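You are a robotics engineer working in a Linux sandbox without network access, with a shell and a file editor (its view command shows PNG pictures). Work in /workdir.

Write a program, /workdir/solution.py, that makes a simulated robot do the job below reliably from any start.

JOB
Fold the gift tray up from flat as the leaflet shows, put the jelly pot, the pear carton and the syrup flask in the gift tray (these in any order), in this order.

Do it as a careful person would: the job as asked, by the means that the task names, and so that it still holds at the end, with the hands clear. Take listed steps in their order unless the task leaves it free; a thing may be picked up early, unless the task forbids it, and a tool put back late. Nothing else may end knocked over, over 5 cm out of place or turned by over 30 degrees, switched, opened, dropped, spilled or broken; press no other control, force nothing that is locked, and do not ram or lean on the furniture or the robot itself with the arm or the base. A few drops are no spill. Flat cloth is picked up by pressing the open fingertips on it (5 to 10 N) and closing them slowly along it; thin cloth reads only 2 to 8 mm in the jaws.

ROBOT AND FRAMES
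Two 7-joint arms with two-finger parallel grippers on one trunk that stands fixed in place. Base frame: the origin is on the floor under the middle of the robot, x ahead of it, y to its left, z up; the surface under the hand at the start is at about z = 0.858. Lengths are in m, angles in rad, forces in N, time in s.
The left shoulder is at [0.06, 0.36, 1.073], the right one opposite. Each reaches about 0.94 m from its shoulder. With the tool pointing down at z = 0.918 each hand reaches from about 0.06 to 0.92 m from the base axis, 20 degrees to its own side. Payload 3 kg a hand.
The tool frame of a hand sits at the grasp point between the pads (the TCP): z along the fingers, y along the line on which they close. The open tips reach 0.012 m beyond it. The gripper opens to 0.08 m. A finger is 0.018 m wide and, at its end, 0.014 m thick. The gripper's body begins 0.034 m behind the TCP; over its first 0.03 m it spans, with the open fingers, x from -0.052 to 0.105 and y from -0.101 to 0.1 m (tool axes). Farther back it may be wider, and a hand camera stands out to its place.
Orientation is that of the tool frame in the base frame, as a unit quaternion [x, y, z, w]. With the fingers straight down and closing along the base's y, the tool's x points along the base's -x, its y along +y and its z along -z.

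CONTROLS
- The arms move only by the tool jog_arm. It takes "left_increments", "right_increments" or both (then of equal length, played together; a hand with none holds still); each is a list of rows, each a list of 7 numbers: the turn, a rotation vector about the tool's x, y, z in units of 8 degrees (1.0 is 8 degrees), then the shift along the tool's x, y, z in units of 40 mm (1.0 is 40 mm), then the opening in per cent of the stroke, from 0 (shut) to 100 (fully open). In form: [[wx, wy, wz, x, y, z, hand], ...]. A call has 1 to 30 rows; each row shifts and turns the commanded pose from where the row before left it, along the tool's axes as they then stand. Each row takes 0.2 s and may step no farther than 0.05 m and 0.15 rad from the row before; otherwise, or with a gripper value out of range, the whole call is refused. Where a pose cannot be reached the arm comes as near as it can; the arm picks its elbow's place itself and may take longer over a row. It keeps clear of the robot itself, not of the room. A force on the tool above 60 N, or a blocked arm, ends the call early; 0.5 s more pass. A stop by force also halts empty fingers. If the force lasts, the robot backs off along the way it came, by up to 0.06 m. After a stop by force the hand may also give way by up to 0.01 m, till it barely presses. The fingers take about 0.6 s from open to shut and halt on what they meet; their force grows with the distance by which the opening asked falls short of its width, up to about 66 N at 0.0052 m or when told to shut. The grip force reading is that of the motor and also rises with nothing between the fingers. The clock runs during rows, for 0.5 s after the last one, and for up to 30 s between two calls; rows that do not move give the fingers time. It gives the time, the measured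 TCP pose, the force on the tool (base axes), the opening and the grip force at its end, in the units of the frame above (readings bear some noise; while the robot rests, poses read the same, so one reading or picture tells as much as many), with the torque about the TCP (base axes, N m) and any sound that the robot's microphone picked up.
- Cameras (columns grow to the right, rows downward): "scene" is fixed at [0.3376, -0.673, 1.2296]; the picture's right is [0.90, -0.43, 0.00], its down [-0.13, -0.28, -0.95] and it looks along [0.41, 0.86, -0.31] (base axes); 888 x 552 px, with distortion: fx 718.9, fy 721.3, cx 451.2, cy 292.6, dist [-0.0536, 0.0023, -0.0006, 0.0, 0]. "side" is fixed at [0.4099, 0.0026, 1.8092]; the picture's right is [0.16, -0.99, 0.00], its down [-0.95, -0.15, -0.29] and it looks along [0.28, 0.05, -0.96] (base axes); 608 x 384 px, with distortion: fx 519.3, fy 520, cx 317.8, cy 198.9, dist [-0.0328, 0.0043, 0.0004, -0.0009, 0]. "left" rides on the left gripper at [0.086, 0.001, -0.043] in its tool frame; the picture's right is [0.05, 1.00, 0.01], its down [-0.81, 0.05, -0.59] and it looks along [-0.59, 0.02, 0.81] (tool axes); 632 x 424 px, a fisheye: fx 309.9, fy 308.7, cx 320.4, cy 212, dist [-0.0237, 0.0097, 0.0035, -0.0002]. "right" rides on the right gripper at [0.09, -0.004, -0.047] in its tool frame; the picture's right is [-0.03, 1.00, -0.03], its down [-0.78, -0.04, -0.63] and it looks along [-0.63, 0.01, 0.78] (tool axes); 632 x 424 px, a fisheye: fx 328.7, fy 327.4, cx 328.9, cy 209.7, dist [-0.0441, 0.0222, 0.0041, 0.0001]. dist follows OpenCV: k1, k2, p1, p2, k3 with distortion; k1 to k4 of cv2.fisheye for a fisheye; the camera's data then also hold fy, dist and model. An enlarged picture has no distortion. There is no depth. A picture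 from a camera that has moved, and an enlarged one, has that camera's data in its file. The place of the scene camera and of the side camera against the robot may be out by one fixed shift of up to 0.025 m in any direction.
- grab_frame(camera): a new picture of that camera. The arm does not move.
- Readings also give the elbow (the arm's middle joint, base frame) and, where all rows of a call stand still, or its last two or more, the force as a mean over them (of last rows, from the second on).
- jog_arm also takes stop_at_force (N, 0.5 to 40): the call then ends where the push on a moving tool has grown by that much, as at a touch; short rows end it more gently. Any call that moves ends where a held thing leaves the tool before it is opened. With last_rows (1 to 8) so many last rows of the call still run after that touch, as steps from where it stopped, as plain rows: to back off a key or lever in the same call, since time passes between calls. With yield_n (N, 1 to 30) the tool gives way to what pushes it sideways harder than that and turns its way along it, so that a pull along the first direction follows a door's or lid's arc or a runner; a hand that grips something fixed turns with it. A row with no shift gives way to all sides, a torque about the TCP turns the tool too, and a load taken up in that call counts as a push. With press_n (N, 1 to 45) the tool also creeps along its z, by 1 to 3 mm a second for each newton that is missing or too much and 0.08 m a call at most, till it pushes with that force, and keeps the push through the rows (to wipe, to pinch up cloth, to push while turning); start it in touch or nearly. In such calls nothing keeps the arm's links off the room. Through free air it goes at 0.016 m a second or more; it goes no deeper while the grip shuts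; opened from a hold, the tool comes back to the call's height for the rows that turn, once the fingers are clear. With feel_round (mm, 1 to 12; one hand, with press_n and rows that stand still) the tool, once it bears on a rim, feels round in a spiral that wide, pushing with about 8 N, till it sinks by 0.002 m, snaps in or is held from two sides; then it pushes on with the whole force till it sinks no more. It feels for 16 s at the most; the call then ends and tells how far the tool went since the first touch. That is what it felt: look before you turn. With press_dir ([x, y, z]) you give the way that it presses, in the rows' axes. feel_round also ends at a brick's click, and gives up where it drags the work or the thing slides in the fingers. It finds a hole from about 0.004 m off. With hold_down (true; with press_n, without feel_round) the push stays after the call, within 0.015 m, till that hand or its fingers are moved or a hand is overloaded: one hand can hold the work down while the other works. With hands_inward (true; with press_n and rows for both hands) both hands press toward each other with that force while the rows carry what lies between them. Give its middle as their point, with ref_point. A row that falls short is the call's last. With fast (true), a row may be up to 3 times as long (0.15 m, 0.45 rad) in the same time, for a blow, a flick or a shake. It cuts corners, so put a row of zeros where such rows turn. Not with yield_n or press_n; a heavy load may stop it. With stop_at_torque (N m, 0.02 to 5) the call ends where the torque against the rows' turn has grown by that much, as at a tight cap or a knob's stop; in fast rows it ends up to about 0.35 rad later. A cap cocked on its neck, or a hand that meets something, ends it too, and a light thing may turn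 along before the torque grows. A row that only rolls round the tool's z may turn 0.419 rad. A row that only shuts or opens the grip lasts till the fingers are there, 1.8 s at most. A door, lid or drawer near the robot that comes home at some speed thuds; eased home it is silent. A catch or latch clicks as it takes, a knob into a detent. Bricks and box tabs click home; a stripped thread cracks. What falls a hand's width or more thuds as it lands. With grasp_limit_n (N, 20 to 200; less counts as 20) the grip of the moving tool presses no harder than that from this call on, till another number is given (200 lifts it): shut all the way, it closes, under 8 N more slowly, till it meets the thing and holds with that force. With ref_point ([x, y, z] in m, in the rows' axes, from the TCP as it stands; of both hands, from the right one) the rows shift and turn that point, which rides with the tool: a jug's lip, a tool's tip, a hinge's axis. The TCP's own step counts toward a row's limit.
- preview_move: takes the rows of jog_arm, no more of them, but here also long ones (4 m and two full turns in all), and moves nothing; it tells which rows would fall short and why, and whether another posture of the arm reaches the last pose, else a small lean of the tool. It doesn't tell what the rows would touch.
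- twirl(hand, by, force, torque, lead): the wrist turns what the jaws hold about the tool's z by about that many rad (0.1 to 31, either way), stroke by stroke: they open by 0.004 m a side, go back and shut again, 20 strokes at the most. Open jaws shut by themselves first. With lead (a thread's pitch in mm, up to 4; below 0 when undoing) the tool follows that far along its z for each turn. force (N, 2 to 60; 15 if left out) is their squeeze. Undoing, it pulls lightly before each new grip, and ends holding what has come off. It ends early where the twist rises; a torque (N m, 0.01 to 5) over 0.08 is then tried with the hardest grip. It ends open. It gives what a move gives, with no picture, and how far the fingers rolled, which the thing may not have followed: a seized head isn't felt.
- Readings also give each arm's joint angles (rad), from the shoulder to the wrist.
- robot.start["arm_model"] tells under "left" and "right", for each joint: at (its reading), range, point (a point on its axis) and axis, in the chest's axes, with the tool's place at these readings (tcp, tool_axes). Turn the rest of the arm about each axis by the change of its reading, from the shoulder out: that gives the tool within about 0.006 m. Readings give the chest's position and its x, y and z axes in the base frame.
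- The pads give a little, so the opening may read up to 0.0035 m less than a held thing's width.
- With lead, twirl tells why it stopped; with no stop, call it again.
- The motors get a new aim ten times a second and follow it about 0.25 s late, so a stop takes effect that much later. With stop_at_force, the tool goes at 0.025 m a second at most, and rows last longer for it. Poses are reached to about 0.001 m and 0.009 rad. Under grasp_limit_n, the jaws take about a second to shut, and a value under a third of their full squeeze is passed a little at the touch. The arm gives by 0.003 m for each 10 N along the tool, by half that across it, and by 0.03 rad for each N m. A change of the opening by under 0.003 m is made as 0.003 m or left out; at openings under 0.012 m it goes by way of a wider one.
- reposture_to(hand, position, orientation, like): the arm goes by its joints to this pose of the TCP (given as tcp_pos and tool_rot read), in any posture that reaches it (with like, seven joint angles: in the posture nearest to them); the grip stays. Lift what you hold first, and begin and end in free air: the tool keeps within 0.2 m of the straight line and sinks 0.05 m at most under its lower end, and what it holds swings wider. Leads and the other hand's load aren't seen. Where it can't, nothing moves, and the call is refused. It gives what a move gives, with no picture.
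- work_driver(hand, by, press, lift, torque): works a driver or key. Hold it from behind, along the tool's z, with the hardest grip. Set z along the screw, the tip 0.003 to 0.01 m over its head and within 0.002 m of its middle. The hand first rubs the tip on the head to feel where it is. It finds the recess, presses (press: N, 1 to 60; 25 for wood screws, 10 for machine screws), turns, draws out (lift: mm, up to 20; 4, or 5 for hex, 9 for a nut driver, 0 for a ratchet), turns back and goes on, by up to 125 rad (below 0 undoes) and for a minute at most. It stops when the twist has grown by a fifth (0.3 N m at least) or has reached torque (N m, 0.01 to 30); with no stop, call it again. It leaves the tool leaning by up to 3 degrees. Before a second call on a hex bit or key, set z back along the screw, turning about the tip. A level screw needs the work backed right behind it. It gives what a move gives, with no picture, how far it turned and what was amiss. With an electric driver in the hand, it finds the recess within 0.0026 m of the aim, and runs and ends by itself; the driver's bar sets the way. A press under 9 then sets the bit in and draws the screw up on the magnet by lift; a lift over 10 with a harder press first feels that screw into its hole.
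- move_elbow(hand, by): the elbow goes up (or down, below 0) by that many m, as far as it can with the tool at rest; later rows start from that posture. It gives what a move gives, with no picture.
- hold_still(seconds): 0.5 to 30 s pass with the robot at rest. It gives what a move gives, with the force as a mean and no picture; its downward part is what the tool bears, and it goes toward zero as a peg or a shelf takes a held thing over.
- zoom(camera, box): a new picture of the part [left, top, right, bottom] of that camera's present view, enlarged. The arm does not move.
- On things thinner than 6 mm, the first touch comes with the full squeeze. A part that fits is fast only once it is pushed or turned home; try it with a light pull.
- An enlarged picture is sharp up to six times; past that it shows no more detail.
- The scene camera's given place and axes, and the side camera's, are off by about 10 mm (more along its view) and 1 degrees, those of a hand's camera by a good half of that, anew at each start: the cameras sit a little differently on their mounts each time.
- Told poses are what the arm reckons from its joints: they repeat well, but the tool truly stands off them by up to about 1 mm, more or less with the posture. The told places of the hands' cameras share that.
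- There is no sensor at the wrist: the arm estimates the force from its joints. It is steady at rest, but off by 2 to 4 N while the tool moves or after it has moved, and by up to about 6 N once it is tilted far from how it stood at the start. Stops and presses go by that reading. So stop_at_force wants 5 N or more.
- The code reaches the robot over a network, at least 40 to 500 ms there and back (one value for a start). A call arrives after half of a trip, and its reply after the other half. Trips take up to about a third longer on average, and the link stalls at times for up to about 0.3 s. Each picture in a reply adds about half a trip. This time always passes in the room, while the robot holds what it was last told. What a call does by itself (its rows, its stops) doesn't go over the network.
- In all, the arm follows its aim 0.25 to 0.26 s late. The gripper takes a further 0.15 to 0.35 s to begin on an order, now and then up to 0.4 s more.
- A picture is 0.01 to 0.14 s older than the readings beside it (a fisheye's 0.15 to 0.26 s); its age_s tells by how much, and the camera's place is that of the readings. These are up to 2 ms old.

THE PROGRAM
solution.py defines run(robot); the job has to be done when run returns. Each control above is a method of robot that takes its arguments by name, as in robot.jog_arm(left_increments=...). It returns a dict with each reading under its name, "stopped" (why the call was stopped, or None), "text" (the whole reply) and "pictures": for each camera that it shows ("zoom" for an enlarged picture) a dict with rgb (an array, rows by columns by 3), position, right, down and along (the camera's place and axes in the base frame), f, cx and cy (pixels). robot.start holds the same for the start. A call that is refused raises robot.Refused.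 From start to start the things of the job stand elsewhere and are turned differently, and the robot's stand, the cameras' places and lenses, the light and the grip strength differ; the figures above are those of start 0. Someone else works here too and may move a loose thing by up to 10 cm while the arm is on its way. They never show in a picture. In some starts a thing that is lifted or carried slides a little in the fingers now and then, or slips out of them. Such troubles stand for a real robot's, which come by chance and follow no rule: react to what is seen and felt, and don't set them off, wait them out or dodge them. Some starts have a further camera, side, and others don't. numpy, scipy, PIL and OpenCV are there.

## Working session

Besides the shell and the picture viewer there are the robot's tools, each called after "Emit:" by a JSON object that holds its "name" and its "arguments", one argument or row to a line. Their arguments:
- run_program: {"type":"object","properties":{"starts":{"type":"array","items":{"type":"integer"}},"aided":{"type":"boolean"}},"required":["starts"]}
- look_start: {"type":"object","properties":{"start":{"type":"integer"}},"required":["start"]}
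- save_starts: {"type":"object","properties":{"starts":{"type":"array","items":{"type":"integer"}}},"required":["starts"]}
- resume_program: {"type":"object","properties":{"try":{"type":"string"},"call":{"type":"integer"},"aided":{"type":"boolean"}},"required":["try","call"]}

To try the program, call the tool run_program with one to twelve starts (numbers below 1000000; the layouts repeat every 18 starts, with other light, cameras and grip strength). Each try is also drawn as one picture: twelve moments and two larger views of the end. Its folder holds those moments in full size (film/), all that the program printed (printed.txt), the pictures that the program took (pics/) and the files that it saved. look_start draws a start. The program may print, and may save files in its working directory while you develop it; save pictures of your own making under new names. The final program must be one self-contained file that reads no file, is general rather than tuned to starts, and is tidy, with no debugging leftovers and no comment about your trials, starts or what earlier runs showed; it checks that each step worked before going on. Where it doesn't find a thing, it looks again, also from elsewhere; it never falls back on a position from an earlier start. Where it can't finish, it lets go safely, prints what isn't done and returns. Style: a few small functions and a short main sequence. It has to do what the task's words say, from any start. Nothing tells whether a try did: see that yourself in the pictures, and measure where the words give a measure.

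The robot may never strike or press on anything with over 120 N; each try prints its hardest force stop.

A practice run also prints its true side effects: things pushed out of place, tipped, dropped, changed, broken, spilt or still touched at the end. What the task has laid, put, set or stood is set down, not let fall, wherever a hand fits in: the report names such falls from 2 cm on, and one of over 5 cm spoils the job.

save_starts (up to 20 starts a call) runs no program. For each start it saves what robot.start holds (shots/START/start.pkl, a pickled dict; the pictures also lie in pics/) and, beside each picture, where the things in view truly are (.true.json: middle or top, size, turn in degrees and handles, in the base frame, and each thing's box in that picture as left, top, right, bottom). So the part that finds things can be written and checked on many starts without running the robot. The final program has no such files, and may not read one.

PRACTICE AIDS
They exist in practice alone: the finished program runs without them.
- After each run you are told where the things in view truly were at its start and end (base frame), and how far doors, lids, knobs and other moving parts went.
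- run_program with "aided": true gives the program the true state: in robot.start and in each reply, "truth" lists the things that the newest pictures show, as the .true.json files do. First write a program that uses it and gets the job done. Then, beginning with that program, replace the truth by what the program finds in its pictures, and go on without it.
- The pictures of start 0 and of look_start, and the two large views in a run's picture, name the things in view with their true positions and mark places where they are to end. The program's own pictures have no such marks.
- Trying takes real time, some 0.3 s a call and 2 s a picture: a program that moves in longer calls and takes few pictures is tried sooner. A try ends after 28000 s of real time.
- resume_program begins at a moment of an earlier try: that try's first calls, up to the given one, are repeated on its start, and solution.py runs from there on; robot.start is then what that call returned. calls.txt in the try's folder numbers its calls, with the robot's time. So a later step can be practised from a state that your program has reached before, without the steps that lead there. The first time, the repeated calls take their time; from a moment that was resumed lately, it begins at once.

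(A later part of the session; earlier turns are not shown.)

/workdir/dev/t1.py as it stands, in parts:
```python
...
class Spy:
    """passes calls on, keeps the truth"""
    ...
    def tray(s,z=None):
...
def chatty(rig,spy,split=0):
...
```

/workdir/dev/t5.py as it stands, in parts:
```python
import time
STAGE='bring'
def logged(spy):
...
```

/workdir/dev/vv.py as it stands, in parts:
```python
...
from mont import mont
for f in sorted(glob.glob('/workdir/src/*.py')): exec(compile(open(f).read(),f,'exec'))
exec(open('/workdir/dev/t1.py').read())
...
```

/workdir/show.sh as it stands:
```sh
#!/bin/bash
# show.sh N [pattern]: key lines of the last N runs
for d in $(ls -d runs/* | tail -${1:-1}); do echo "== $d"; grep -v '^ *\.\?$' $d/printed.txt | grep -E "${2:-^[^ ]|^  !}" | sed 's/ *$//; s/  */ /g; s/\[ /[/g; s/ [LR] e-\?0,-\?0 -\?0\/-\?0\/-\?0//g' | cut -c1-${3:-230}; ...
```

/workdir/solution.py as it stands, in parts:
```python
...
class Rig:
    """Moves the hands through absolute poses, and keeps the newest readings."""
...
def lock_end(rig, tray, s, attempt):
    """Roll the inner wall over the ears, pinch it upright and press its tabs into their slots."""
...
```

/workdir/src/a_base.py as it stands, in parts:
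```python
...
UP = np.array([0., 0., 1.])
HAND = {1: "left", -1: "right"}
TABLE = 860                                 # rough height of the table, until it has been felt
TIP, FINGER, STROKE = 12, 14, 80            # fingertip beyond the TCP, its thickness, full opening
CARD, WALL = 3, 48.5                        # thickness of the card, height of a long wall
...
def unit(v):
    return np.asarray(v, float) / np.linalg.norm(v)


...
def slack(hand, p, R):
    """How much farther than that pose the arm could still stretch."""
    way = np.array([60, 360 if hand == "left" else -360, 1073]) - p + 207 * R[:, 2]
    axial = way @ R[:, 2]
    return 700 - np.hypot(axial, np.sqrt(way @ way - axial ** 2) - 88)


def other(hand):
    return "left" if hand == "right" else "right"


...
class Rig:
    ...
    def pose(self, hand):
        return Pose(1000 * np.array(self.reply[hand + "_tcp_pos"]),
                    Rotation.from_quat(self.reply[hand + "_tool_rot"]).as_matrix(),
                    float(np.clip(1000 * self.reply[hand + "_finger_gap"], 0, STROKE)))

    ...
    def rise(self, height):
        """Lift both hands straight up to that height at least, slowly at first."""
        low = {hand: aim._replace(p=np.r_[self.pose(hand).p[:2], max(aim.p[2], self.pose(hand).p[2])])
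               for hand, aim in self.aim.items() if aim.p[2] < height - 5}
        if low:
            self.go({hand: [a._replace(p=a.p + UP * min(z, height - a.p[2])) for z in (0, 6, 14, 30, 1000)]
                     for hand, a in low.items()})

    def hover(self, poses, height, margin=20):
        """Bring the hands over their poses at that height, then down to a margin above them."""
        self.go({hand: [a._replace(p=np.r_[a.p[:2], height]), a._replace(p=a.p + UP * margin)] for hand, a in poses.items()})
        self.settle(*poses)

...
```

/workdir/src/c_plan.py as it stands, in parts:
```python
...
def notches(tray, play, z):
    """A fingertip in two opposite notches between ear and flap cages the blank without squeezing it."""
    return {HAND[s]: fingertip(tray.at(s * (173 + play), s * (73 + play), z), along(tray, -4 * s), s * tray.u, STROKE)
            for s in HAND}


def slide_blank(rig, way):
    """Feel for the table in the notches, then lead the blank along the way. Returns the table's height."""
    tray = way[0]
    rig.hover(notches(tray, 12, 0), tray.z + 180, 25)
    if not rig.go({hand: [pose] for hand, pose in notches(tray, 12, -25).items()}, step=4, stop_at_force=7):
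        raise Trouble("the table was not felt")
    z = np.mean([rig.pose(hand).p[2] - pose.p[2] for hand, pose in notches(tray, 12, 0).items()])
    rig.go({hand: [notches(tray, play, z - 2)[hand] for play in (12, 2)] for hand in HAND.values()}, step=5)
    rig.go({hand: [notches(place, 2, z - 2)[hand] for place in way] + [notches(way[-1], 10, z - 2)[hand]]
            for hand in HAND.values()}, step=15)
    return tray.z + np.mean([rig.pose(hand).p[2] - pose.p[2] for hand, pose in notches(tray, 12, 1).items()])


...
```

```bash
cd /workdir && python3 - <<'EOF'
import re
def sub(f,a,b):
    s=open(f).read(); assert s.count(a)==1,(f,a,s.count(a)); open(f,'w').write(s.replace(a,b))
A='src/a_base.py'
sub(A,'''HAND = {1: "left", -1: "right"}
''','''HAND = {1: "left", -1: "right"}
SHOULDER = {"left": np.array([60, 360, 1073]), "right": np.array([60, -360, 1073])}
''')
sub(A,'''    way = np.array([60, 360 if hand == "left" else -360, 1073]) - p + 207 * R[:, 2]''','''    way = SHOULDER[hand] - p + 207 * R[:, 2]''')
sub(A,'''def other(hand):''','''def above(hand, pose, height):
    """The pose at that height, drawn in toward the shoulder as far as the arm needs."""
    p = np.r_[pose.p[:2], height]
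    while slack(hand, p, pose.R) < 3:
        p[:2] += unit((SHOULDER[hand] - p)[:2])
    return pose._replace(p=p)


def other(hand):''')
sub(A,'''[a._replace(p=a.p + UP * min(z, height - a.p[2])) for z in (0, 6, 14, 30, 1000)]''','''[above(hand, a, min(a.p[2] + z, height)) for z in (0, 6, 14, 30, 1000)]''')
sub(A,'''[a._replace(p=np.r_[a.p[:2], height]), a._replace(p=a.p + UP * margin)]''','''[above(hand, a, height), above(hand, a, a.p[2] + margin)]''')
C='src/c_plan.py'
sub(C,'for play in (12, 2)]','for play in (12, 0)]')
sub(C,'[notches(place, 2, z - 2)[hand]','[notches(place, 0, z - 2)[hand]')
EOF
sed -i "s/^STAGE='bring'/STAGE='fold'/" dev/t5.py; cat src/*.py dev/t1.py dev/t5.py > solution.py
cat > dev/sub.py <<'EOF'
def sub(f,a,b):
    f={'A':'a_base','B':'b_see','C':'c_plan','D':'d_fold','E':'e_items','F':'f_fill'}.get(f,f)
    if '.' not in f: f='/workdir/src/'+f+'.py'
    s=open(f).read(); assert s.count(a)==1,(f,a,s.count(a)); open(f,'w').write(s.replace(a,b))
EOF
```

```text
(no output)
```

Emit:
{"name": "run_program", "arguments": {
  "starts": [4,10,0],
  "aided": true
}}

```text
start 4: the program ran to its end; ended at 306 s after 125 calls; force stops 0; side effects: none; picture: runs/064_start4/film.png
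truly, at the start (base frame, m): gift tray middle [0.735, 0.206, 0.857], turned 65.0 degrees; jelly pot middle [0.551, -0.071, 0.899], turned -104.0 degrees; gift tray inside top [0.732, 0.208, 0.859], turned 65.0 degrees; pear carton middle [0.633, -0.087, 0.912], turned -139.0 degrees; syrup flask middle [0.704, -0.12, 0.931], turned -46.0 degrees; hazelnut cup middle [0.58, -0.33, 0.893], turned -176.0 degrees; gift tray right board middle [0.627, -0.096, 0.862], turned -106.0 degrees; gift tray back wall middle [0.653, 0.244, 0.857], turned to 0.0 degrees (shut 90.0, open 0.0); gift tray right back ear middle [0.713, 0.37, 0.857], turned to 0.0 degrees (shut 90.0, open 0.0); juice glass middle [0.744, 0.541, 0.898], turned 78.0 degrees; gift tray right outer wall middle [0.794, 0.331, 0.857], turned to 0.0 degrees (shut 90.0, open 0.0); gift tray right wall top middle [0.805, 0.355, 0.857], turned to 0.0 degrees (shut 90.0, open 0.0); gift tray left back ear middle [0.596, 0.118, 0.857], turned to 0.0 degrees (shut 90.0, open 0.0); gift tray right inner wall middle [0.816, 0.38, 0.857], turned to 0.0 degrees (shut 90.0, open 0.0); oat cup middle [0.598, -0.469, 0.893], turned -160.0 degrees; gift tray left inner wall middle [0.654, 0.032, 0.857], turned to 0.0 degrees (shut 90.0, open 0.0)
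truly, at the end (base frame, m): gift tray middle [0.529, 0.302, 0.857], turned 78.0 degrees; jelly pot middle [0.551, -0.071, 0.899], turned -104.0 degrees; gift tray inside top [0.525, 0.303, 0.859], turned 78.0 degrees; pear carton middle [0.633, -0.087, 0.912], turned -139.0 degrees; syrup flask middle [0.704, -0.12, 0.931], turned -46.0 degrees; gift tray left back ear middle [0.465, 0.198, 0.884], turned to 78.7 degrees (shut 90.0, open 0.0); gift tray back wall middle [0.461, 0.317, 0.881], turned to 81.7 degrees (shut 90.0, open 0.0); gift tray right back ear middle [0.513, 0.424, 0.884], turned to 77.6 degrees (shut 90.0, open 0.0); gift tray right front ear middle [0.594, 0.407, 0.884], turned to 77.4 degrees (shut 90.0, open 0.0); gift tray right inner wall middle [0.566, 0.476, 0.896], turned to 34.7 degrees (shut 90.0, open 0.0); gift tray right outer wall middle [0.557, 0.435, 0.865], turned to 20.0 degrees (shut 90.0, open 0.0); gift tray right wall top middle [0.563, 0.46, 0.875], turned to 1.5 degrees (shut 90.0, open 0.0); gift tray left outer wall middle [0.5, 0.168, 0.857], turned to 0.8 degrees (shut 90.0, open 0.0); gift tray left wall top middle [0.495, 0.141, 0.858], turned to 0.0 degrees (shut 90.0, open 0.0); gift tray left front ear middle [0.545, 0.179, 0.884], turned to 76.4 degrees (shut 90.0, open 0.0); gift tray left inner wall middle [0.489, 0.115, 0.858], turned to 0.0 degrees (shut 90.0, open 0.0)
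truly, parts that move: gift tray back wall turns from 90 (shut) to 0 (open) degrees: 0 at the start, -0.1 to 161 on the way, 81.7 at the end; gift tray right back ear turns from 90 (shut) to 0 (open) degrees: 0 at the start, -78.6 to 151.1 on the way, 77.6 at the end; gift tray right outer wall turns from 90 (shut) to 0 (open) degrees: 0 at the start, -0.1 to 49.1 on the way, 20 at the end; gift tray right wall top turns from 90 (shut) to 0 (open) degrees: 0 at the start, -0.1 to 12 on the way, 1.5 at the end; gift tray left back ear turns from 90 (shut) to 0 (open) degrees: 0 at the start, -78.6 to 153 on the way, 78.7 at the end; gift tray right inner wall turns from 90 (shut) to 0 (open) degrees: 0 at the start, 0 to 66 on the way, 34.7 at the end; gift tray left inner wall turns from 90 (shut) to 0 (open) degrees: 0 at the start, 0 to 0 on the way, 0 at the end; gift tray left wall top turns from 90 (shut) to 0 (open) degrees: 0 at the start, 0 to 0 on the way, 0 at the end
                                                                                                                                                                                                                                                                                                                                                                                                                                                                                                                                                                                                                                                                                                                                                                                                                                                                                                                                                                                                                                                                                                                                                                                                                                                                                                                                                                                                                                                              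                                                                                                                                                                                                                                                                                                                                                                                                                                                                                                                                                                                                                                                                                                                                                                                                                                                                                                                                                                                                                                                                                                                                    .

start 10: the program ran to its end; ended at 330 s after 144 calls; force stops 2, the hardest at 142 N; side effects: none; picture: runs/064_start10/film.png
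truly, at the start (base frame, m): gift tray middle [0.682, 0.187, 0.858], turned -47.0 degrees; jelly pot middle [0.66, -0.145, 0.899], turned 43.0 degrees; gift tray inside top [0.685, 0.19, 0.86], turned -47.0 degrees; pear carton middle [0.743, -0.127, 0.909], turned 28.0 degrees; syrup flask middle [0.815, -0.097, 0.936], turned -27.0 degrees; gift tray left front ear middle [0.521, 0.228, 0.858], turned to 0.0 degrees (shut 90.0, open 0.0); gift tray left inner wall middle [0.551, 0.327, 0.858], turned to 0.0 degrees (shut 90.0, open 0.0); gift tray left wall top middle [0.569, 0.308, 0.858], turned to 0.0 degrees (shut 90.0, open 0.0); gift tray left outer wall middle [0.588, 0.288, 0.858], turned to 0.0 degrees (shut 90.0, open 0.0); gift tray right board middle [0.733, -0.128, 0.863], turned -73.0 degrees; hazelnut cup middle [0.644, -0.336, 0.894], turned -71.0 degrees; gift tray left back ear middle [0.652, 0.35, 0.858], turned to 0.0 degrees (shut 90.0, open 0.0); juice glass middle [0.581, 0.504, 0.899], turned 97.0 degrees; gift tray right front ear middle [0.712, 0.025, 0.858], turned to 0.0 degrees (shut 90.0, open 0.0); gift tray front wall middle [0.615, 0.125, 0.858], turned to 0.0 degrees (shut 90.0, open 0.0); gift tray back wall middle [0.748, 0.249, 0.858], turned to 0.0 degrees (shut 90.0, open 0.0)
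truly, at the end (base frame, m): gift tray middle [0.504, 0.193, 0.858], turned -88.0 degrees; jelly pot middle [0.66, -0.145, 0.899], turned 43.0 degrees; gift tray inside top [0.508, 0.193, 0.86], turned -88.0 degrees; pear carton middle [0.743, -0.127, 0.909], turned 28.0 degrees; syrup flask middle [0.815, -0.097, 0.936], turned -27.0 degrees; gift tray left inner wall middle [0.5, 0.326, 0.913], turned to 6.2 degrees (shut 90.0, open 0.0); gift tray left wall top middle [0.499, 0.342, 0.892], turned to 82.2 degrees (shut 90.0, open 0.0); gift tray left front ear middle [0.461, 0.307, 0.884], turned to 80.2 degrees (shut 90.0, open 0.0); gift tray right front ear middle [0.468, 0.075, 0.883], turned to 76.2 degrees (shut 90.0, open 0.0); gift tray right back ear middle [0.548, 0.077, 0.883], turned to 75.5 degrees (shut 90.0, open 0.0); gift tray left back ear middle [0.539, 0.308, 0.883], turned to 81.7 degrees (shut 90.0, open 0.0); gift tray left outer wall middle [0.5, 0.325, 0.874], turned to 39.1 degrees (shut 90.0, open 0.0); gift tray right outer wall middle [0.509, 0.056, 0.859], turned to 0.8 degrees (shut 90.0, open 0.0); gift tray right wall top middle [0.51, 0.028, 0.859], turned to 0.1 degrees (shut 90.0, open 0.0); gift tray right inner wall middle [0.511, 0.001, 0.859], turned to 0.0 degrees (shut 90.0, open 0.0); gift tray front wall middle [0.436, 0.191, 0.882], turned to 85.1 degrees (shut 90.0, open 0.0)
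truly, parts that move: gift tray left front ear turns from 90 (shut) to 0 (open) degrees: 0 at the start, -78.9 to 148.9 on the way, 80.2 at the end; gift tray left inner wall turns from 90 (shut) to 0 (open) degrees: 0 at the start, -34.3 to 123.2 on the way, 6.2 at the end; gift tray left wall top turns from 90 (shut) to 0 (open) degrees: 0 at the start, 0 to 147.2 on the way, 82.2 at the end; gift tray left outer wall turns from 90 (shut) to 0 (open) degrees: 0 at the start, -0.1 to 94.3 on the way, 39.1 at the end; gift tray left back ear turns from 90 (shut) to 0 (open) degrees: 0 at the start, -73.1 to 147.4 on the way, 81.7 at the end; gift tray right front ear turns from 90 (shut) to 0 (open) degrees: 0 at the start, -78.9 to 149.6 on the way, 76.2 at the end; gift tray front wall turns from 90 (shut) to 0 (open) degrees: 0 at the start, -0.1 to 161.3 on the way, 85.1 at the end; gift tray back wall turns from 90 (shut) to 0 (open) degrees: 0 at the start, -0.1 to 159.2 on the way, 86.3 at the end
                                                                                                                                                                                                                                                                                                                                                                                                                                                                                                                                                                                                                                                                                                                                                                                                                                                                                                                                                                                                                                                                                                                                                                                                                                                                                                                                                                                                                                  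                                                                                                                                                                                                                                                                                                                                                                                                                                                                                                                                                                                                                                                                                                                                                                                                                                                                                                                                                                                                                                                                                                                                                                .

start 0: the program ran to its end; ended at 355 s after 134 calls; force stops 1, the hardest at 63 N; side effects: none; picture: runs/064_start0/film.png
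truly, at the start (base frame, m): gift tray middle [0.638, 0.159, 0.859], turned -42.0 degrees; jelly pot middle [0.517, -0.149, 0.901], turned -99.0 degrees; gift tray inside top [0.641, 0.162, 0.861], turned -42.0 degrees; pear carton middle [0.591, -0.2, 0.915], turned 162.0 degrees; syrup flask middle [0.667, -0.227, 0.931], turned -177.0 degrees; gift tray left back ear middle [0.596, 0.319, 0.859], turned to 0.0 degrees (shut 90.0, open 0.0); gift tray left inner wall middle [0.497, 0.288, 0.859], turned to 0.0 degrees (shut 90.0, open 0.0); gift tray left wall top middle [0.517, 0.27, 0.859], turned to 0.0 degrees (shut 90.0, open 0.0); gift tray left outer wall middle [0.537, 0.252, 0.859], turned to 0.0 degrees (shut 90.0, open 0.0); gift tray right board middle [0.598, -0.188, 0.864], turned -113.0 degrees; hazelnut cup middle [0.559, -0.398, 0.896], turned -132.0 degrees; gift tray left front ear middle [0.475, 0.187, 0.859], turned to 0.0 degrees (shut 90.0, open 0.0); juice glass middle [0.688, 0.466, 0.901], turned 84.0 degrees; gift tray back wall middle [0.7, 0.226, 0.859], turned to 0.0 degrees (shut 90.0, open 0.0); gift tray front wall middle [0.577, 0.092, 0.859], turned to 0.0 degrees (shut 90.0, open 0.0); juice glass middle [0.699, 0.566, 0.901], turned 84.0 degrees
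truly, at the end (base frame, m): gift tray middle [0.518, 0.214, 0.859], turned -87.0 degrees; jelly pot middle [0.517, -0.149, 0.901], turned -99.0 degrees; gift tray inside top [0.522, 0.214, 0.861], turned -87.0 degrees; pear carton middle [0.591, -0.2, 0.915], turned 162.0 degrees; syrup flask middle [0.667, -0.227, 0.931], turned -177.0 degrees; gift tray left inner wall middle [0.51, 0.36, 0.905], turned to 7.3 degrees (shut 90.0, open 0.0); gift tray left wall top middle [0.51, 0.37, 0.88], turned to 85.6 degrees (shut 90.0, open 0.0); gift tray right front ear middle [0.487, 0.095, 0.882], turned to 77.0 degrees (shut 90.0, open 0.0); gift tray right back ear middle [0.563, 0.1, 0.883], turned to 78.7 degrees (shut 90.0, open 0.0); gift tray left front ear middle [0.475, 0.324, 0.882], turned to 84.8 degrees (shut 90.0, open 0.0); gift tray left back ear middle [0.55, 0.331, 0.883], turned to 79.4 degrees (shut 90.0, open 0.0); gift tray left outer wall middle [0.511, 0.349, 0.868], turned to 21.3 degrees (shut 90.0, open 0.0); gift tray right outer wall middle [0.526, 0.076, 0.86], turned to 0.0 degrees (shut 90.0, open 0.0); gift tray right wall top middle [0.527, 0.049, 0.86], turned to -0.0 degrees (shut 90.0, open 0.0); gift tray right inner wall middle [0.529, 0.022, 0.86], turned to 0.0 degrees (shut 90.0, open 0.0); gift tray front wall middle [0.452, 0.21, 0.884], turned to 90.6 degrees (shut 90.0, open 0.0)
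truly, parts that move: gift tray left back ear turns from 90 (shut) to 0 (open) degrees: 0 at the start, -74.1 to 148.1 on the way, 79.4 at the end; gift tray left inner wall turns from 90 (shut) to 0 (open) degrees: 0 at the start, -33.2 to 122.5 on the way, 7.3 at the end; gift tray left wall top turns from 90 (shut) to 0 (open) degrees: 0 at the start, 0 to 152.8 on the way, 85.6 at the end; gift tray left outer wall turns from 90 (shut) to 0 (open) degrees: 0 at the start, -0.1 to 90.6 on the way, 21.3 at the end; gift tray left front ear turns from 90 (shut) to 0 (open) degrees: 0 at the start, -78.9 to 153.3 on the way, 84.8 at the end; gift tray back wall turns from 90 (shut) to 0 (open) degrees: 0 at the start, -0.1 to 159.5 on the way, 88.5 at the end; gift tray front wall turns from 90 (shut) to 0 (open) degrees: 0 at the start, -0.1 to 161.7 on the way, 90.6 at the end; gift tray right front ear turns from 90 (shut) to 0 (open) degrees: 0 at the start, -78.9 to 149.5 on the way, 77 at the end
                                                                                                                                                                                                                                                                                                                                                                                                                                                                                                                                                                                                                                                                                                                                                                                                                                                                                                                                                                                                                                                                                                                                                                                                                                                                                                                                                                                                                                    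                                                                                                                                                                                                                                                                                                                                                                                                                                                                                                                                                                                                                                                                                                                                                                                                                                                                                                                                                                                                                                                                                                                                                              .
```

```bash
cd /workdir && ./show.sh 3 . 170
```

```text
== runs/064_start0
10 find (639.7 159.2 47.7 z860.0) w 0,0
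 true (638.2 158.8 47.7 z857.5) w 0,0
10 place (500.0 230.0 0.0 z860.0) w 0,0
 ! 12 stopped in row 9 (left hand): the force on the tool changed by as much as was asked; the commanded pose now lies on the row's line, as far along as the tool got
14 slid z 858.2 (506.2 228.6 2.0 z858.5) w -0,-0
25 calib (506.1 228.4 1.9 z858.2) w 0,0 True true (506.2 228.6 2.0 z858.5) w -0,-0 [-1.5 -2.3 8.8 -0. -0.2 -0.1] [-0.4 -3.4 -8.6 -0. 0.3 0.2]
board [600.1 -186.3 860. ]
34 t78 read (506.8 228.8 1.6 z858.2) w 15,2 c0.61
 true (506.4 229.0 1.8 z857.7) w 14,1 L e0,0 1/-0/0 R e0,0 1/0/0
43 t100 read (506.9 229.0 1.6 z858.2) w 19,15 c0.62
 true (506.8 229.0 1.7 z857.5) w 18,14 L e0,0 1/-0/0 R e0,0 1/0/0
54 t127 read (507.4 229.2 1.5 z858.2) w 19,92 L e0,-43 0/0/0 R e0,-43 0/0/0 c0.60
 true (507.2 229.4 1.3 z857.5) w 18,92 L e0,-42 0/-0/0 R e0,-42 0/0/0
65 t155 read (507.6 229.1 1.5 z858.2) w 90,92 L e-40,-43 0/0/0 R e-34,-43 0/0/0 c0.58
 true (507.6 229.2 1.2 z857.5) w 90,92 L e-38,-42 0/-0/0 R e-35,-42 0/0/0
78 t194 read (510.4 227.8 0.5 z858.2) w 84,85 L e78,78 0/0/0 R e-34,-43 0/0/0 c0.62
 true (510.2 227.6 0.7 z857.5) w 85,85 L e79,79 0/0/0 R e-35,-42 0/0/0
90 t226 read (511.2 227.5 0.5 z858.2) w 83,86 L e78,78 0/0/0 R e78,76 0/0/0 c0.53
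 true (511.2 227.6 0.3 z857.5) w 84,86 L e79,79 0/0/0 R e79,77 0/0/0
100 t257 read (511.2 227.9 0.5 z858.2) w 80,82 L e78,78 25/6/35 R e78,76 0/0/0 c0.52
 true (511.2 227.8 0.7 z857.5) w 81,82 L e79,79 32/1/38 R e79,77 0/0/0
110 t288 read (511.1 228.8 0.2 z858.2) w 78,79 L e78,78 53/0/-1 R e78,76 0/0/0 c0.52
 true (511.2 228.6 0.0 z857.5) w 79,79 L e79,79 42/2/38 R e79,77 0/0/0
120 t319 read (508.5 230.0 1.2 z858.2) w 78,79 L e90,90 90/84/96 R e78,76 0/0/0 c0.30
 true (511.6 229.4 0.2 z857.5) w 83,83 L e82,82 51/28/70 R e79,77 0/0/0
 ! 125 stopped in row 6 (left hand): the force on the tool passed its limit at 63 N (the readings are from after the stop); the commanded pose is now the measured one
lock_end broke off: stopped in row 6 (left hand): the force on the tool passed its limit at 63 N (the readings are from after the stop); the commanded pose is now the mea
130 t348 read None c0.00
 true (518.4 213.8 3.2 z857.5) w 88,91 L e79,85 21/86/7 R e79,77 0/-0/0
134 t353 read None c0.00
 true (518.4 213.8 3.2 z857.5) w 88,91 L e79,85 21/86/7 R e79,77 0/-0/0
TROUBLE the tray is not to be seen
== runs/064_start10
9 find (681.8 187.7 43.1 z860.0) w 0,0
 true (682.0 187.0 43.0 z856.5) w 0,0
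9 place (490.0 190.0 0.0 z860.0) w 0,0
 ! 11 stopped in row 9 (left hand): the force on the tool changed by as much as was asked; the commanded pose now lies on the row's line, as far along as the tool got
13 slid z 857.3 (499.4 193.0 2.9 z856.5) w 0,-0
24 calib (498.6 192.0 2.6 z857.3) w 0,0 True true (499.4 193.0 2.9 z856.5) w 0,-0 [-1.9 1.7 8.3 -0.2 0.5 0.7] [0.4 -1.5 3.8 -0. 0.4 0.5]
board [727.3 -131.1 860. ]
33 t67 read (500.1 192.7 2.5 z857.3) w 13,1 c0.62
 true (500.8 193.6 2.7 z856.5) w 14,1 R e0,0 1/-0/0
42 t87 read (499.1 192.3 2.1 z857.3) w 18,15 c0.63
 true (499.8 193.2 2.0 z856.5) w 18,13 R e0,0 1/-0/0
52 t108 read (499.6 192.2 2.1 z857.3) w 17,87 L e0,-40 0/0/0 R e0,-39 0/0/0 c0.62
 true (500.2 193.2 2.0 z856.5) w 18,86 L e0,-39 0/0/0 R e0,-39 0/-0/0
63 t132 read (500.2 192.2 1.9 z857.3) w 88,86 L e-37,-40 0/0/0 R e-34,-39 0/0/0 c0.63
 true (500.6 193.0 2.2 z856.5) w 88,86 L e-37,-39 0/0/0 R e-34,-39 0/0/0
76 t166 read (500.3 193.0 2.0 z857.3) w 83,82 L e78,76 0/0/0 R e-34,-39 0/0/0 c0.61
 true (500.8 193.2 2.0 z856.5) w 83,82 L e78,76 -0/0/0 R e-34,-38 0/0/0
88 t193 read (500.8 192.8 2.0 z857.3) w 83,81 L e78,76 0/0/0 R e75,76 0/0/0 c0.56
 true (501.2 193.0 2.0 z856.5) w 83,82 L e78,76 0/0/0 R e76,76 -0/0/0
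98 t219 read (501.3 193.1 2.0 z857.3) w 80,77 L e78,76 26/8/44 R e75,76 0/0/0 c0.54
 true (501.8 193.2 2.0 z856.5) w 80,77 L e78,76 33/1/37 R e76,76 0/0/0
 ! 102 stopped in row 15 (left hand): the force on the tool passed its limit at 60 N (the readings are from after the stop); the commanded pose is now the measured one
lock_end broke off: stopped in row 15 (left hand): the force on the tool passed its limit at 60 N (the readings are from after the stop); the commanded pose is now the me
107 t243 read (502.6 204.4 1.8 z857.3) w 80,77 L e90,90 90/84/96 R e75,76 0/0/0 c0.30
 true (503.0 191.4 2.0 z856.5) w 79,77 L e78,77 51/1/53 R e76,76 1/0/0
 ! 111 stopped in row 13 (left hand): the force on the tool passed its limit at 142 N (the readings are from after the stop); the commanded pose is now the measured one
lock_end broke off: stopped in row 13 (left hand): the force on the tool passed its limit at 142 N (the readings are from after the stop); the commanded pose is now the m
116 t266 read (503.6 191.9 1.6 z857.3) w 80,77 L e90,90 90/84/96 R e75,76 0/0/0 c0.41
 true (503.6 191.8 1.8 z856.5) w 79,78 L e79,78 52/5/60 R e76,76 1/0/0
127 t297 read None c0.00
 true (504.2 193.0 2.0 z856.5) w 83,83 L e82,82 52/31/71 R e76,76 1/0/0
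131 t300 read (500.6 193.0 2.8 z857.3) w 80,77 L e90,90 90/84/96 R e75,76 0/0/0 c0.31
 true (504.2 193.0 2.0 z856.5) w 83,83 L e82,82 52/31/71 R e76,76 1/0/0
140 t326 read None c0.00
 true (504.4 193.0 1.8 z856.5) w 86,85 L e82,80 39/82/6 R e76,76 1/0/0
144 t329 read None c0.00
 true (504.4 193.0 1.8 z856.5) w 86,85 L e82,80 39/82/6 R e76,76 1/0/0
TROUBLE the tray is not to be seen
== runs/064_start4
10 find (737.2 205.9 -25.2 z860.0) w 0,0
 true (735.0 206.0 -25.0 z855.5) w 0,0
10 place (500.0 310.0 -10.0 z860.0) w 0,0
 ! 12 stopped in row 11 (left hand): the force on the tool changed by as much as was asked; the commanded pose now lies on the row's line, as far along as the tool got
 ! 13 left hand out of reach, approached as far as the arm can: row 2 (row 2: the arm is stretched; short by 0.007 m and 0.0 rad)
Sliding the blank broke off: a pose is out of reach
23 find (732.5 206.7 -23.0 z860.0) w 0,0
 true (730.8 206.6 -22.9 z855.5) w 0,-0
23 place (500.0 310.0 -10.0 z860.0) w 0,0
 ! 25 stopped in row 10 (right hand): the force on the tool changed by as much as was asked; the commanded pose now lies on the row's line, as far along as the tool got
 ! 26 left hand out of reach, approached as far as the arm can: row 2 (row 2: the arm is stretched; short by 0.004 m and 0.0 rad)
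Sliding the blank broke off: a pose is out of reach
36 find (729.0 206.9 -21.4 z860.0) w 0,0
 true (727.0 206.8 -21.2 z855.5) w 0,-0
36 place (500.0 310.0 -10.0 z860.0) w 0,0
 ! 38 stopped in row 10 (left hand): the force on the tool changed by as much as was asked; the commanded pose now lies on the row's line, as far along as the tool got
40 slid z 856.0 (505.6 306.2 -9.6 z855.5) w 0,-0
51 calib (505.8 306.1 -9.7 z856.0) w 0,0 True true (505.6 306.2 -9.6 z855.5) w 0,-0 [-0.4 -3.5 -4.4 -0.1 0.5 -0.4] [1.9 -5.7 -2.3 -0.3 -0.6 0.2]
board [616.5 -99.3 860. ]
60 t139 read (510.0 305.5 -10.3 z856.0) w 15,2 c0.66
 true (509.8 305.8 -10.1 z855.5) w 14,1
69 t161 read (509.5 305.0 -10.4 z856.0) w 19,13 c0.65
 true (509.0 305.2 -10.1 z855.5) w 18,12
81 t188 read (520.6 302.7 -11.9 z856.0) w 19,91 L e0,-39 0/0/0 R e0,-40 0/0/0 c0.64
 true (520.2 303.0 -12.0 z855.5) w 18,91 L e0,-40 0/-0/0 R e0,-40 0/0/0
93 t214 read (521.2 302.7 -12.0 z856.0) w 91,91 L e-40,-39 0/0/0 R e-36,-40 0/0/0 c0.62
 true (521.2 303.0 -12.0 z855.5) w 92,91 L e-39,-40 0/-0/0 R e-36,-40 0/0/0
106 t251 read (522.0 304.2 -11.7 z856.0) w 84,84 L e77,77 0/0/0 R e-36,-40 0/0/0 c0.58
 true (522.0 304.2 -11.8 z855.5) w 85,85 L e77,78 0/0/0 R e-36,-39 0/0/0
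118 t282 read (528.2 303.4 -11.8 z856.0) w 84,84 L e77,77 0/0/0 R e76,78 0/0/0 c0.52
 true (528.0 303.2 -11.8 z855.5) w 86,84 L e77,78 0/0/0 R e76,79 0/0/0
 ! 123 left hand out of reach, approached as far as the arm can: row 25 (row 25: the arm would meet the other arm; short by 0.007 m and 0.0 rad) | the left forearm leant 
raise_end broke off: a pose is out of reach
 ! 124 the left forearm leant on something, up to 26 N
 ! 125 right hand out of reach, approached as far as the arm can: row 4 (row 4: the arm would meet the other arm; short by 0.009 m and 0.0 rad) | the left forearm leant o
TROUBLE a pose is out of reach
```

```bash
cd /workdir && ls runs | tail -32 | tr '\n' ' '; for r in 056_start16 056_start2 057_start9 058_start9 059_start9; do [ -d runs/$r ] && { echo == $r; grep -E '^[^ ]' runs/$r/printed.txt | grep -E 'raise|lock|ears' | cut -c1-150; }; done
```

```text
046_start8 047_start8 048_start8 049_start8 050_start8 051_start8 052_start8 053_start8 054_start8 055_start8 056_start16 056_start2 056_start9 057_start9 058_start9 059_start16 060_start16 061_start0 061_start10 061_start12 061_start16 061_start17 061_start4 061_start5 061_start9 062_start0 063_start0 063_start10 063_start4 064_start0 064_start10 064_start4 == 056_start16
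LOOK ears 72 (500.6 150.8 1.8 z863.5) w 85,83 L e77,77 0/0/0 R e-38,-39 0/0/-0
LOOK ears 84 (504.8 149.4 2.0 z863.5) w 86,82 L e77,77 0/0/0 R e76,79 0/0/-0
LOOK raise 94 (507.2 149.0 2.4 z863.5) w 86,89 L e77,60 0/3/35 R e76,79 0/0/-0
LOOK raise 104 (508.8 150.0 2.4 z863.5) w 84,82 L e77,77 31/4/38 R e76,79 0/0/-0
LOOK lock 117 (511.2 152.6 2.7 z863.5) w 88,88 L e90,90 89/82/98 R e76,79 0/0/-0
LOOK raise 127 (515.0 152.2 3.0 z863.5) w 88,88 L e90,90 89/82/98 R e76,79 0/1/5
LOOK raise 137 (517.6 151.8 2.9 z863.5) w 88,88 L e90,90 89/82/98 R e85,84 43/9/16
LOOK lock 147 (520.6 151.0 3.2 z863.5) w 89,89 L e90,90 90/82/98 R e90,90 90/80/99
== 056_start2
LOOK ears 79 (503.2 200.4 -0.3 z855.5) w 84,82 L e76,77 0/0/0 R e-36,-39 0/0/-0
LOOK ears 91 (504.8 200.0 -0.3 z855.5) w 85,82 L e76,77 0/0/0 R e78,76 0/0/-0
LOOK raise 101 (505.2 200.2 -0.3 z855.5) w 82,81 L e76,77 31/8/34 R e78,76 0/0/-0
LOOK lock 116 (506.2 201.2 -0.0 z855.5) w 88,88 L e90,90 89/83/96 R e78,76 0/0/-0
LOOK raise 126 (508.2 202.0 -0.0 z855.5) w 88,88 L e90,90 89/83/96 R e81,81 30/10/30
LOOK lock 140 (509.4 202.0 -0.2 z855.5) w 89,89 L e90,90 89/83/96 R e90,90 90/80/99
== 057_start9
== 058_start9
```

View /workdir/runs/064_start4/film.png

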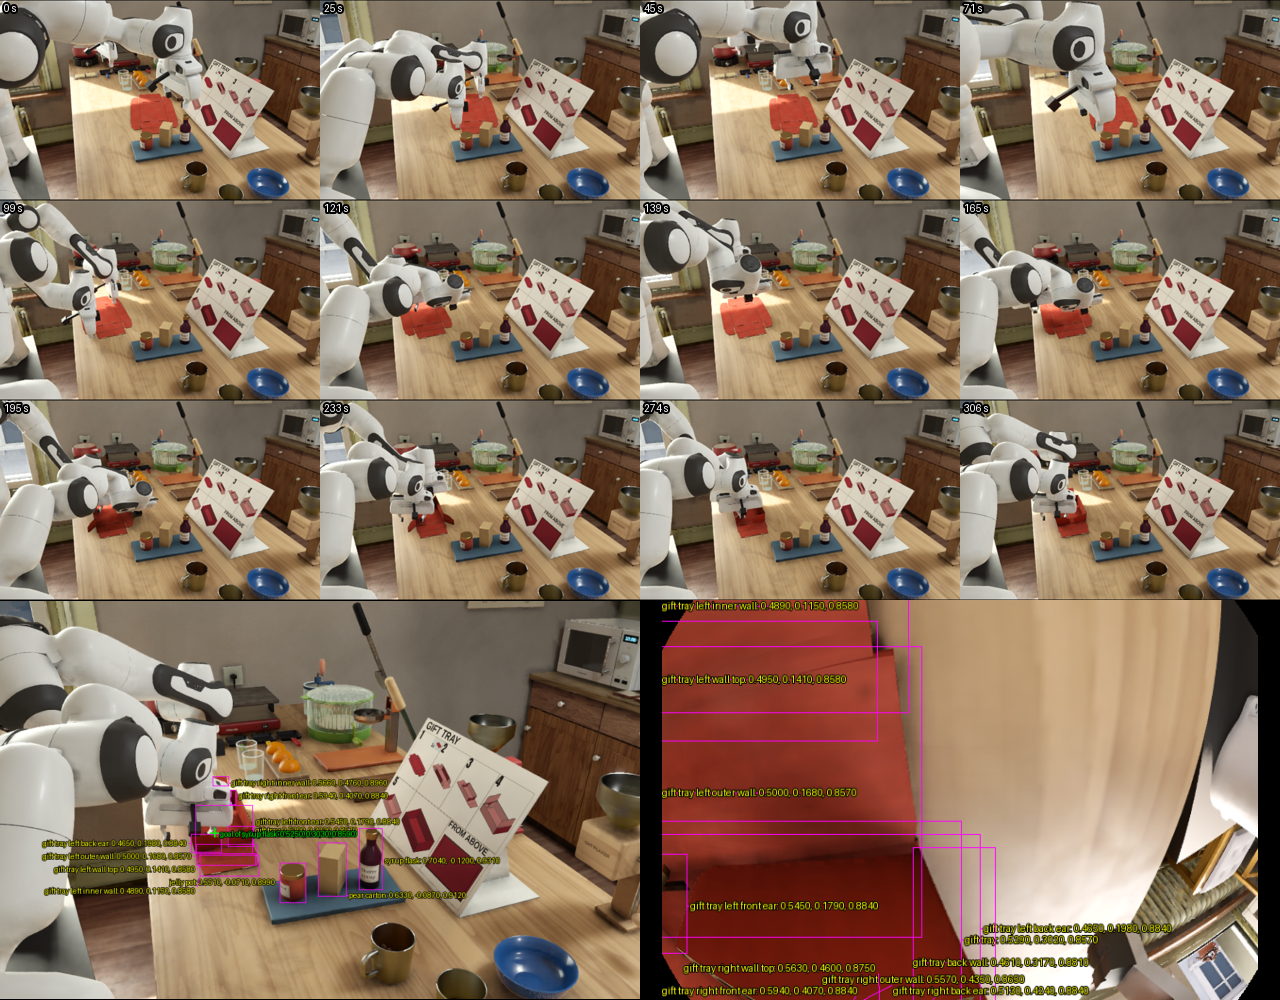

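```bash
cd /workdir && sed -n 120,124p runs/064_start4/calls.txt | cut -c1-200; cat dev/ik.py | head -60; cat > dev/t3.py <<'EOF'
def run(robot):
    spy=Spy(robot); rig=Rig(spy); spy.grab_frame(camera='left'); spy.grab_frame(camera='right'); t=spy.tray(); t.z+=.8
    chatty(rig,spy,1)
    try:
        lock_end(rig,t,1,0)
    except Trouble as e: print('TROUBLE',e)
    finally: print(' '*3000+'.')
EOF
cat src/*.py dev/t1.py dev/t3.py > solution.py
```

```text
120 290.7 s jog_arm
121 293.0 s jog_arm
122 295.1 s jog_arm
123 301.8 s jog_arm
124 303.8 s jog_arm
import pickle,numpy as np
exec(open('/workdir/dev/lib.py').read())
S=pickle.load(open('/workdir/shots/8/start.pkl','rb')); M=S['arm_model']; CH=A([0,0,1.073])
def fk(h,q):
    m=M[h]; R=np.eye(3); t=np.zeros(3); P=[];X=[]
    for i in range(7):
        p=A(m['point'][i]); a=A(m['axis'][i]); P.append(R@p+t+CH); X.append(R@a)
        r=Rot.from_rotvec(a*(q[i]-m['at'][i])).as_matrix(); t=t+R@(p-r@p); R=R@r
    return R@A(m['tcp'])+t+CH,R@A(m['tool_axes']).T,A(P),A(X)
def ik(h,p,R,q=None):
    q=A(M[h]['at']) if q is None else q.copy(); p0,R0,_,_=fk(h,q); w=Rot.from_matrix(R@R0.T).as_rotvec()
    for k in range(40):
        t=min(1,(k+1)/25); pp=p0+(p-p0)*t; RR=Rot.from_rotvec(w*t).as_matrix()@R0
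        a,B,P,X=fk(h,q); J=np.vstack([np.cross(X,a-P).T,X.T*.3]); e=np.r_[pp-a,.3*Rot.from_matrix(RR@B.T).as_rotvec()]
        Ji=J.T@np.linalg.inv(J@J.T+1e-5*np.eye(6)); n=np.zeros(7); n[2]=-.1*q[2]*(k<35)
        q=q+Ji@e+n-Ji@(J@n)
    r=A(M[h]['range']); m=np.minimum(q-r[:,0],r[:,1]-q)
    return q,m,np.linalg.norm(fk(h,q)[0]-p)
if __name__=='__main__':
  for c in ((.5,0),(.6,.1),(.5,.2),(.6,.22),(.47,.3)):
    for yaw in (0,15):
      F=Frame(c,turn(UP,yaw)@A([0,1,0]),.86); o=''
      for t in (0,15,25,45):
        R=tool(F.d(np.tan(np.radians(t)),0,-1),F.u)
        q,m,e=ik('right',F(-.03,-.085,.02),R); o+=f' t{t}: j{m.argmin()+1} {np.degrees(m.min()):.0f} e={e*1000:.0f}'
      print(c,yaw,o)
```

Emit:
{"name": "resume_program", "arguments": {
  "try": "064_start10",
  "call": 98,
  "aided": true
}}

```text
start 10: the program ran to its end; ended at 262 s after 31 calls; force stops 0; side effects: gift tray is still touched; gift tray left inner is still touched; picture: runs/065_start10/film.png
truly, at the start (base frame, m): gift tray middle [0.682, 0.187, 0.858], turned -47.0 degrees; jelly pot middle [0.66, -0.145, 0.899], turned 43.0 degrees; gift tray inside top [0.685, 0.19, 0.86], turned -47.0 degrees; pear carton middle [0.743, -0.127, 0.909], turned 28.0 degrees; syrup flask middle [0.815, -0.097, 0.936], turned -27.0 degrees; gift tray left front ear middle [0.521, 0.228, 0.858], turned to 0.0 degrees (shut 90.0, open 0.0); gift tray left inner wall middle [0.551, 0.327, 0.858], turned to 0.0 degrees (shut 90.0, open 0.0); gift tray left wall top middle [0.569, 0.308, 0.858], turned to 0.0 degrees (shut 90.0, open 0.0); gift tray left outer wall middle [0.588, 0.288, 0.858], turned to 0.0 degrees (shut 90.0, open 0.0); gift tray right board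 middle [0.733, -0.128, 0.863], turned -73.0 degrees; hazelnut cup middle [0.644, -0.336, 0.894], turned -71.0 degrees; gift tray left back ear middle [0.652, 0.35, 0.858], turned to 0.0 degrees (shut 90.0, open 0.0); juice glass middle [0.581, 0.504, 0.899], turned 97.0 degrees; gift tray right front ear middle [0.712, 0.025, 0.858], turned to 0.0 degrees (shut 90.0, open 0.0); gift tray front wall middle [0.615, 0.125, 0.858], turned to 0.0 degrees (shut 90.0, open 0.0); gift tray back wall middle [0.748, 0.249, 0.858], turned to 0.0 degrees (shut 90.0, open 0.0)
truly, at the end (base frame, m): gift tray middle [0.502, 0.195, 0.858], turned -88.0 degrees; jelly pot middle [0.66, -0.145, 0.899], turned 43.0 degrees; gift tray inside top [0.506, 0.195, 0.86], turned -88.0 degrees; pear carton middle [0.743, -0.127, 0.909], turned 28.0 degrees; syrup flask middle [0.815, -0.097, 0.936], turned -27.0 degrees; gift tray left outer wall middle [0.497, 0.323, 0.877], turned to 52.4 degrees (shut 90.0, open 0.0); gift tray left inner wall middle [0.497, 0.316, 0.912], turned to 73.2 degrees (shut 90.0, open 0.0); gift tray left wall top middle [0.496, 0.338, 0.9], turned to 33.4 degrees (shut 90.0, open 0.0); gift tray left back ear middle [0.538, 0.31, 0.884], turned to 82.3 degrees (shut 90.0, open 0.0); gift tray left front ear middle [0.457, 0.307, 0.884], turned to 82.2 degrees (shut 90.0, open 0.0); gift tray right front ear middle [0.466, 0.077, 0.884], turned to 76.3 degrees (shut 90.0, open 0.0); gift tray front wall middle [0.433, 0.192, 0.882], turned to 83.3 degrees (shut 90.0, open 0.0); gift tray right outer wall middle [0.508, 0.058, 0.858], turned to 0.2 degrees (shut 90.0, open 0.0); gift tray right wall top middle [0.509, 0.03, 0.858], turned to 0.0 degrees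 (shut 90.0, open 0.0); gift tray right back ear middle [0.548, 0.08, 0.884], turned to 75.6 degrees (shut 90.0, open 0.0); gift tray back wall middle [0.571, 0.198, 0.882], turned to 83.3 degrees (shut 90.0, open 0.0)
truly, parts that move: gift tray left front ear turns from 90 (shut) to 0 (open) degrees: 0 at the start, -78.9 to 148.9 on the way, 82.2 at the end; gift tray left inner wall turns from 90 (shut) to 0 (open) degrees: 0 at the start, 0 to 125.8 on the way, 73.2 at the end; gift tray left wall top turns from 90 (shut) to 0 (open) degrees: 0 at the start, 0 to 61.5 on the way, 33.4 at the end; gift tray left outer wall turns from 90 (shut) to 0 (open) degrees: 0 at the start, -0.1 to 94.6 on the way, 52.4 at the end; gift tray left back ear turns from 90 (shut) to 0 (open) degrees: 0 at the start, -73.1 to 147.4 on the way, 82.3 at the end; gift tray right front ear turns from 90 (shut) to 0 (open) degrees: 0 at the start, -78.9 to 149.6 on the way, 76.3 at the end; gift tray front wall turns from 90 (shut) to 0 (open) degrees: 0 at the start, -0.1 to 161.3 on the way, 83.3 at the end; gift tray back wall turns from 90 (shut) to 0 (open) degrees: 0 at the start, -0.1 to 159.2 on the way, 83.3 at the end
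                                                                                                                                                                                                                                                                                                                                                                                                                                                                                                                                                                                                                                                                                                                                                                                                                                                                                                                                                                                                                                                                                                                                                                                                                                                                                                                                                                                                                                                                                                                                                                                                                                                                                                                                                                                                                                                                                                                                                                                                                                                                                                                                                                                                                                                                                                                                                                                                                                                                                                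                                                                                                  .
```

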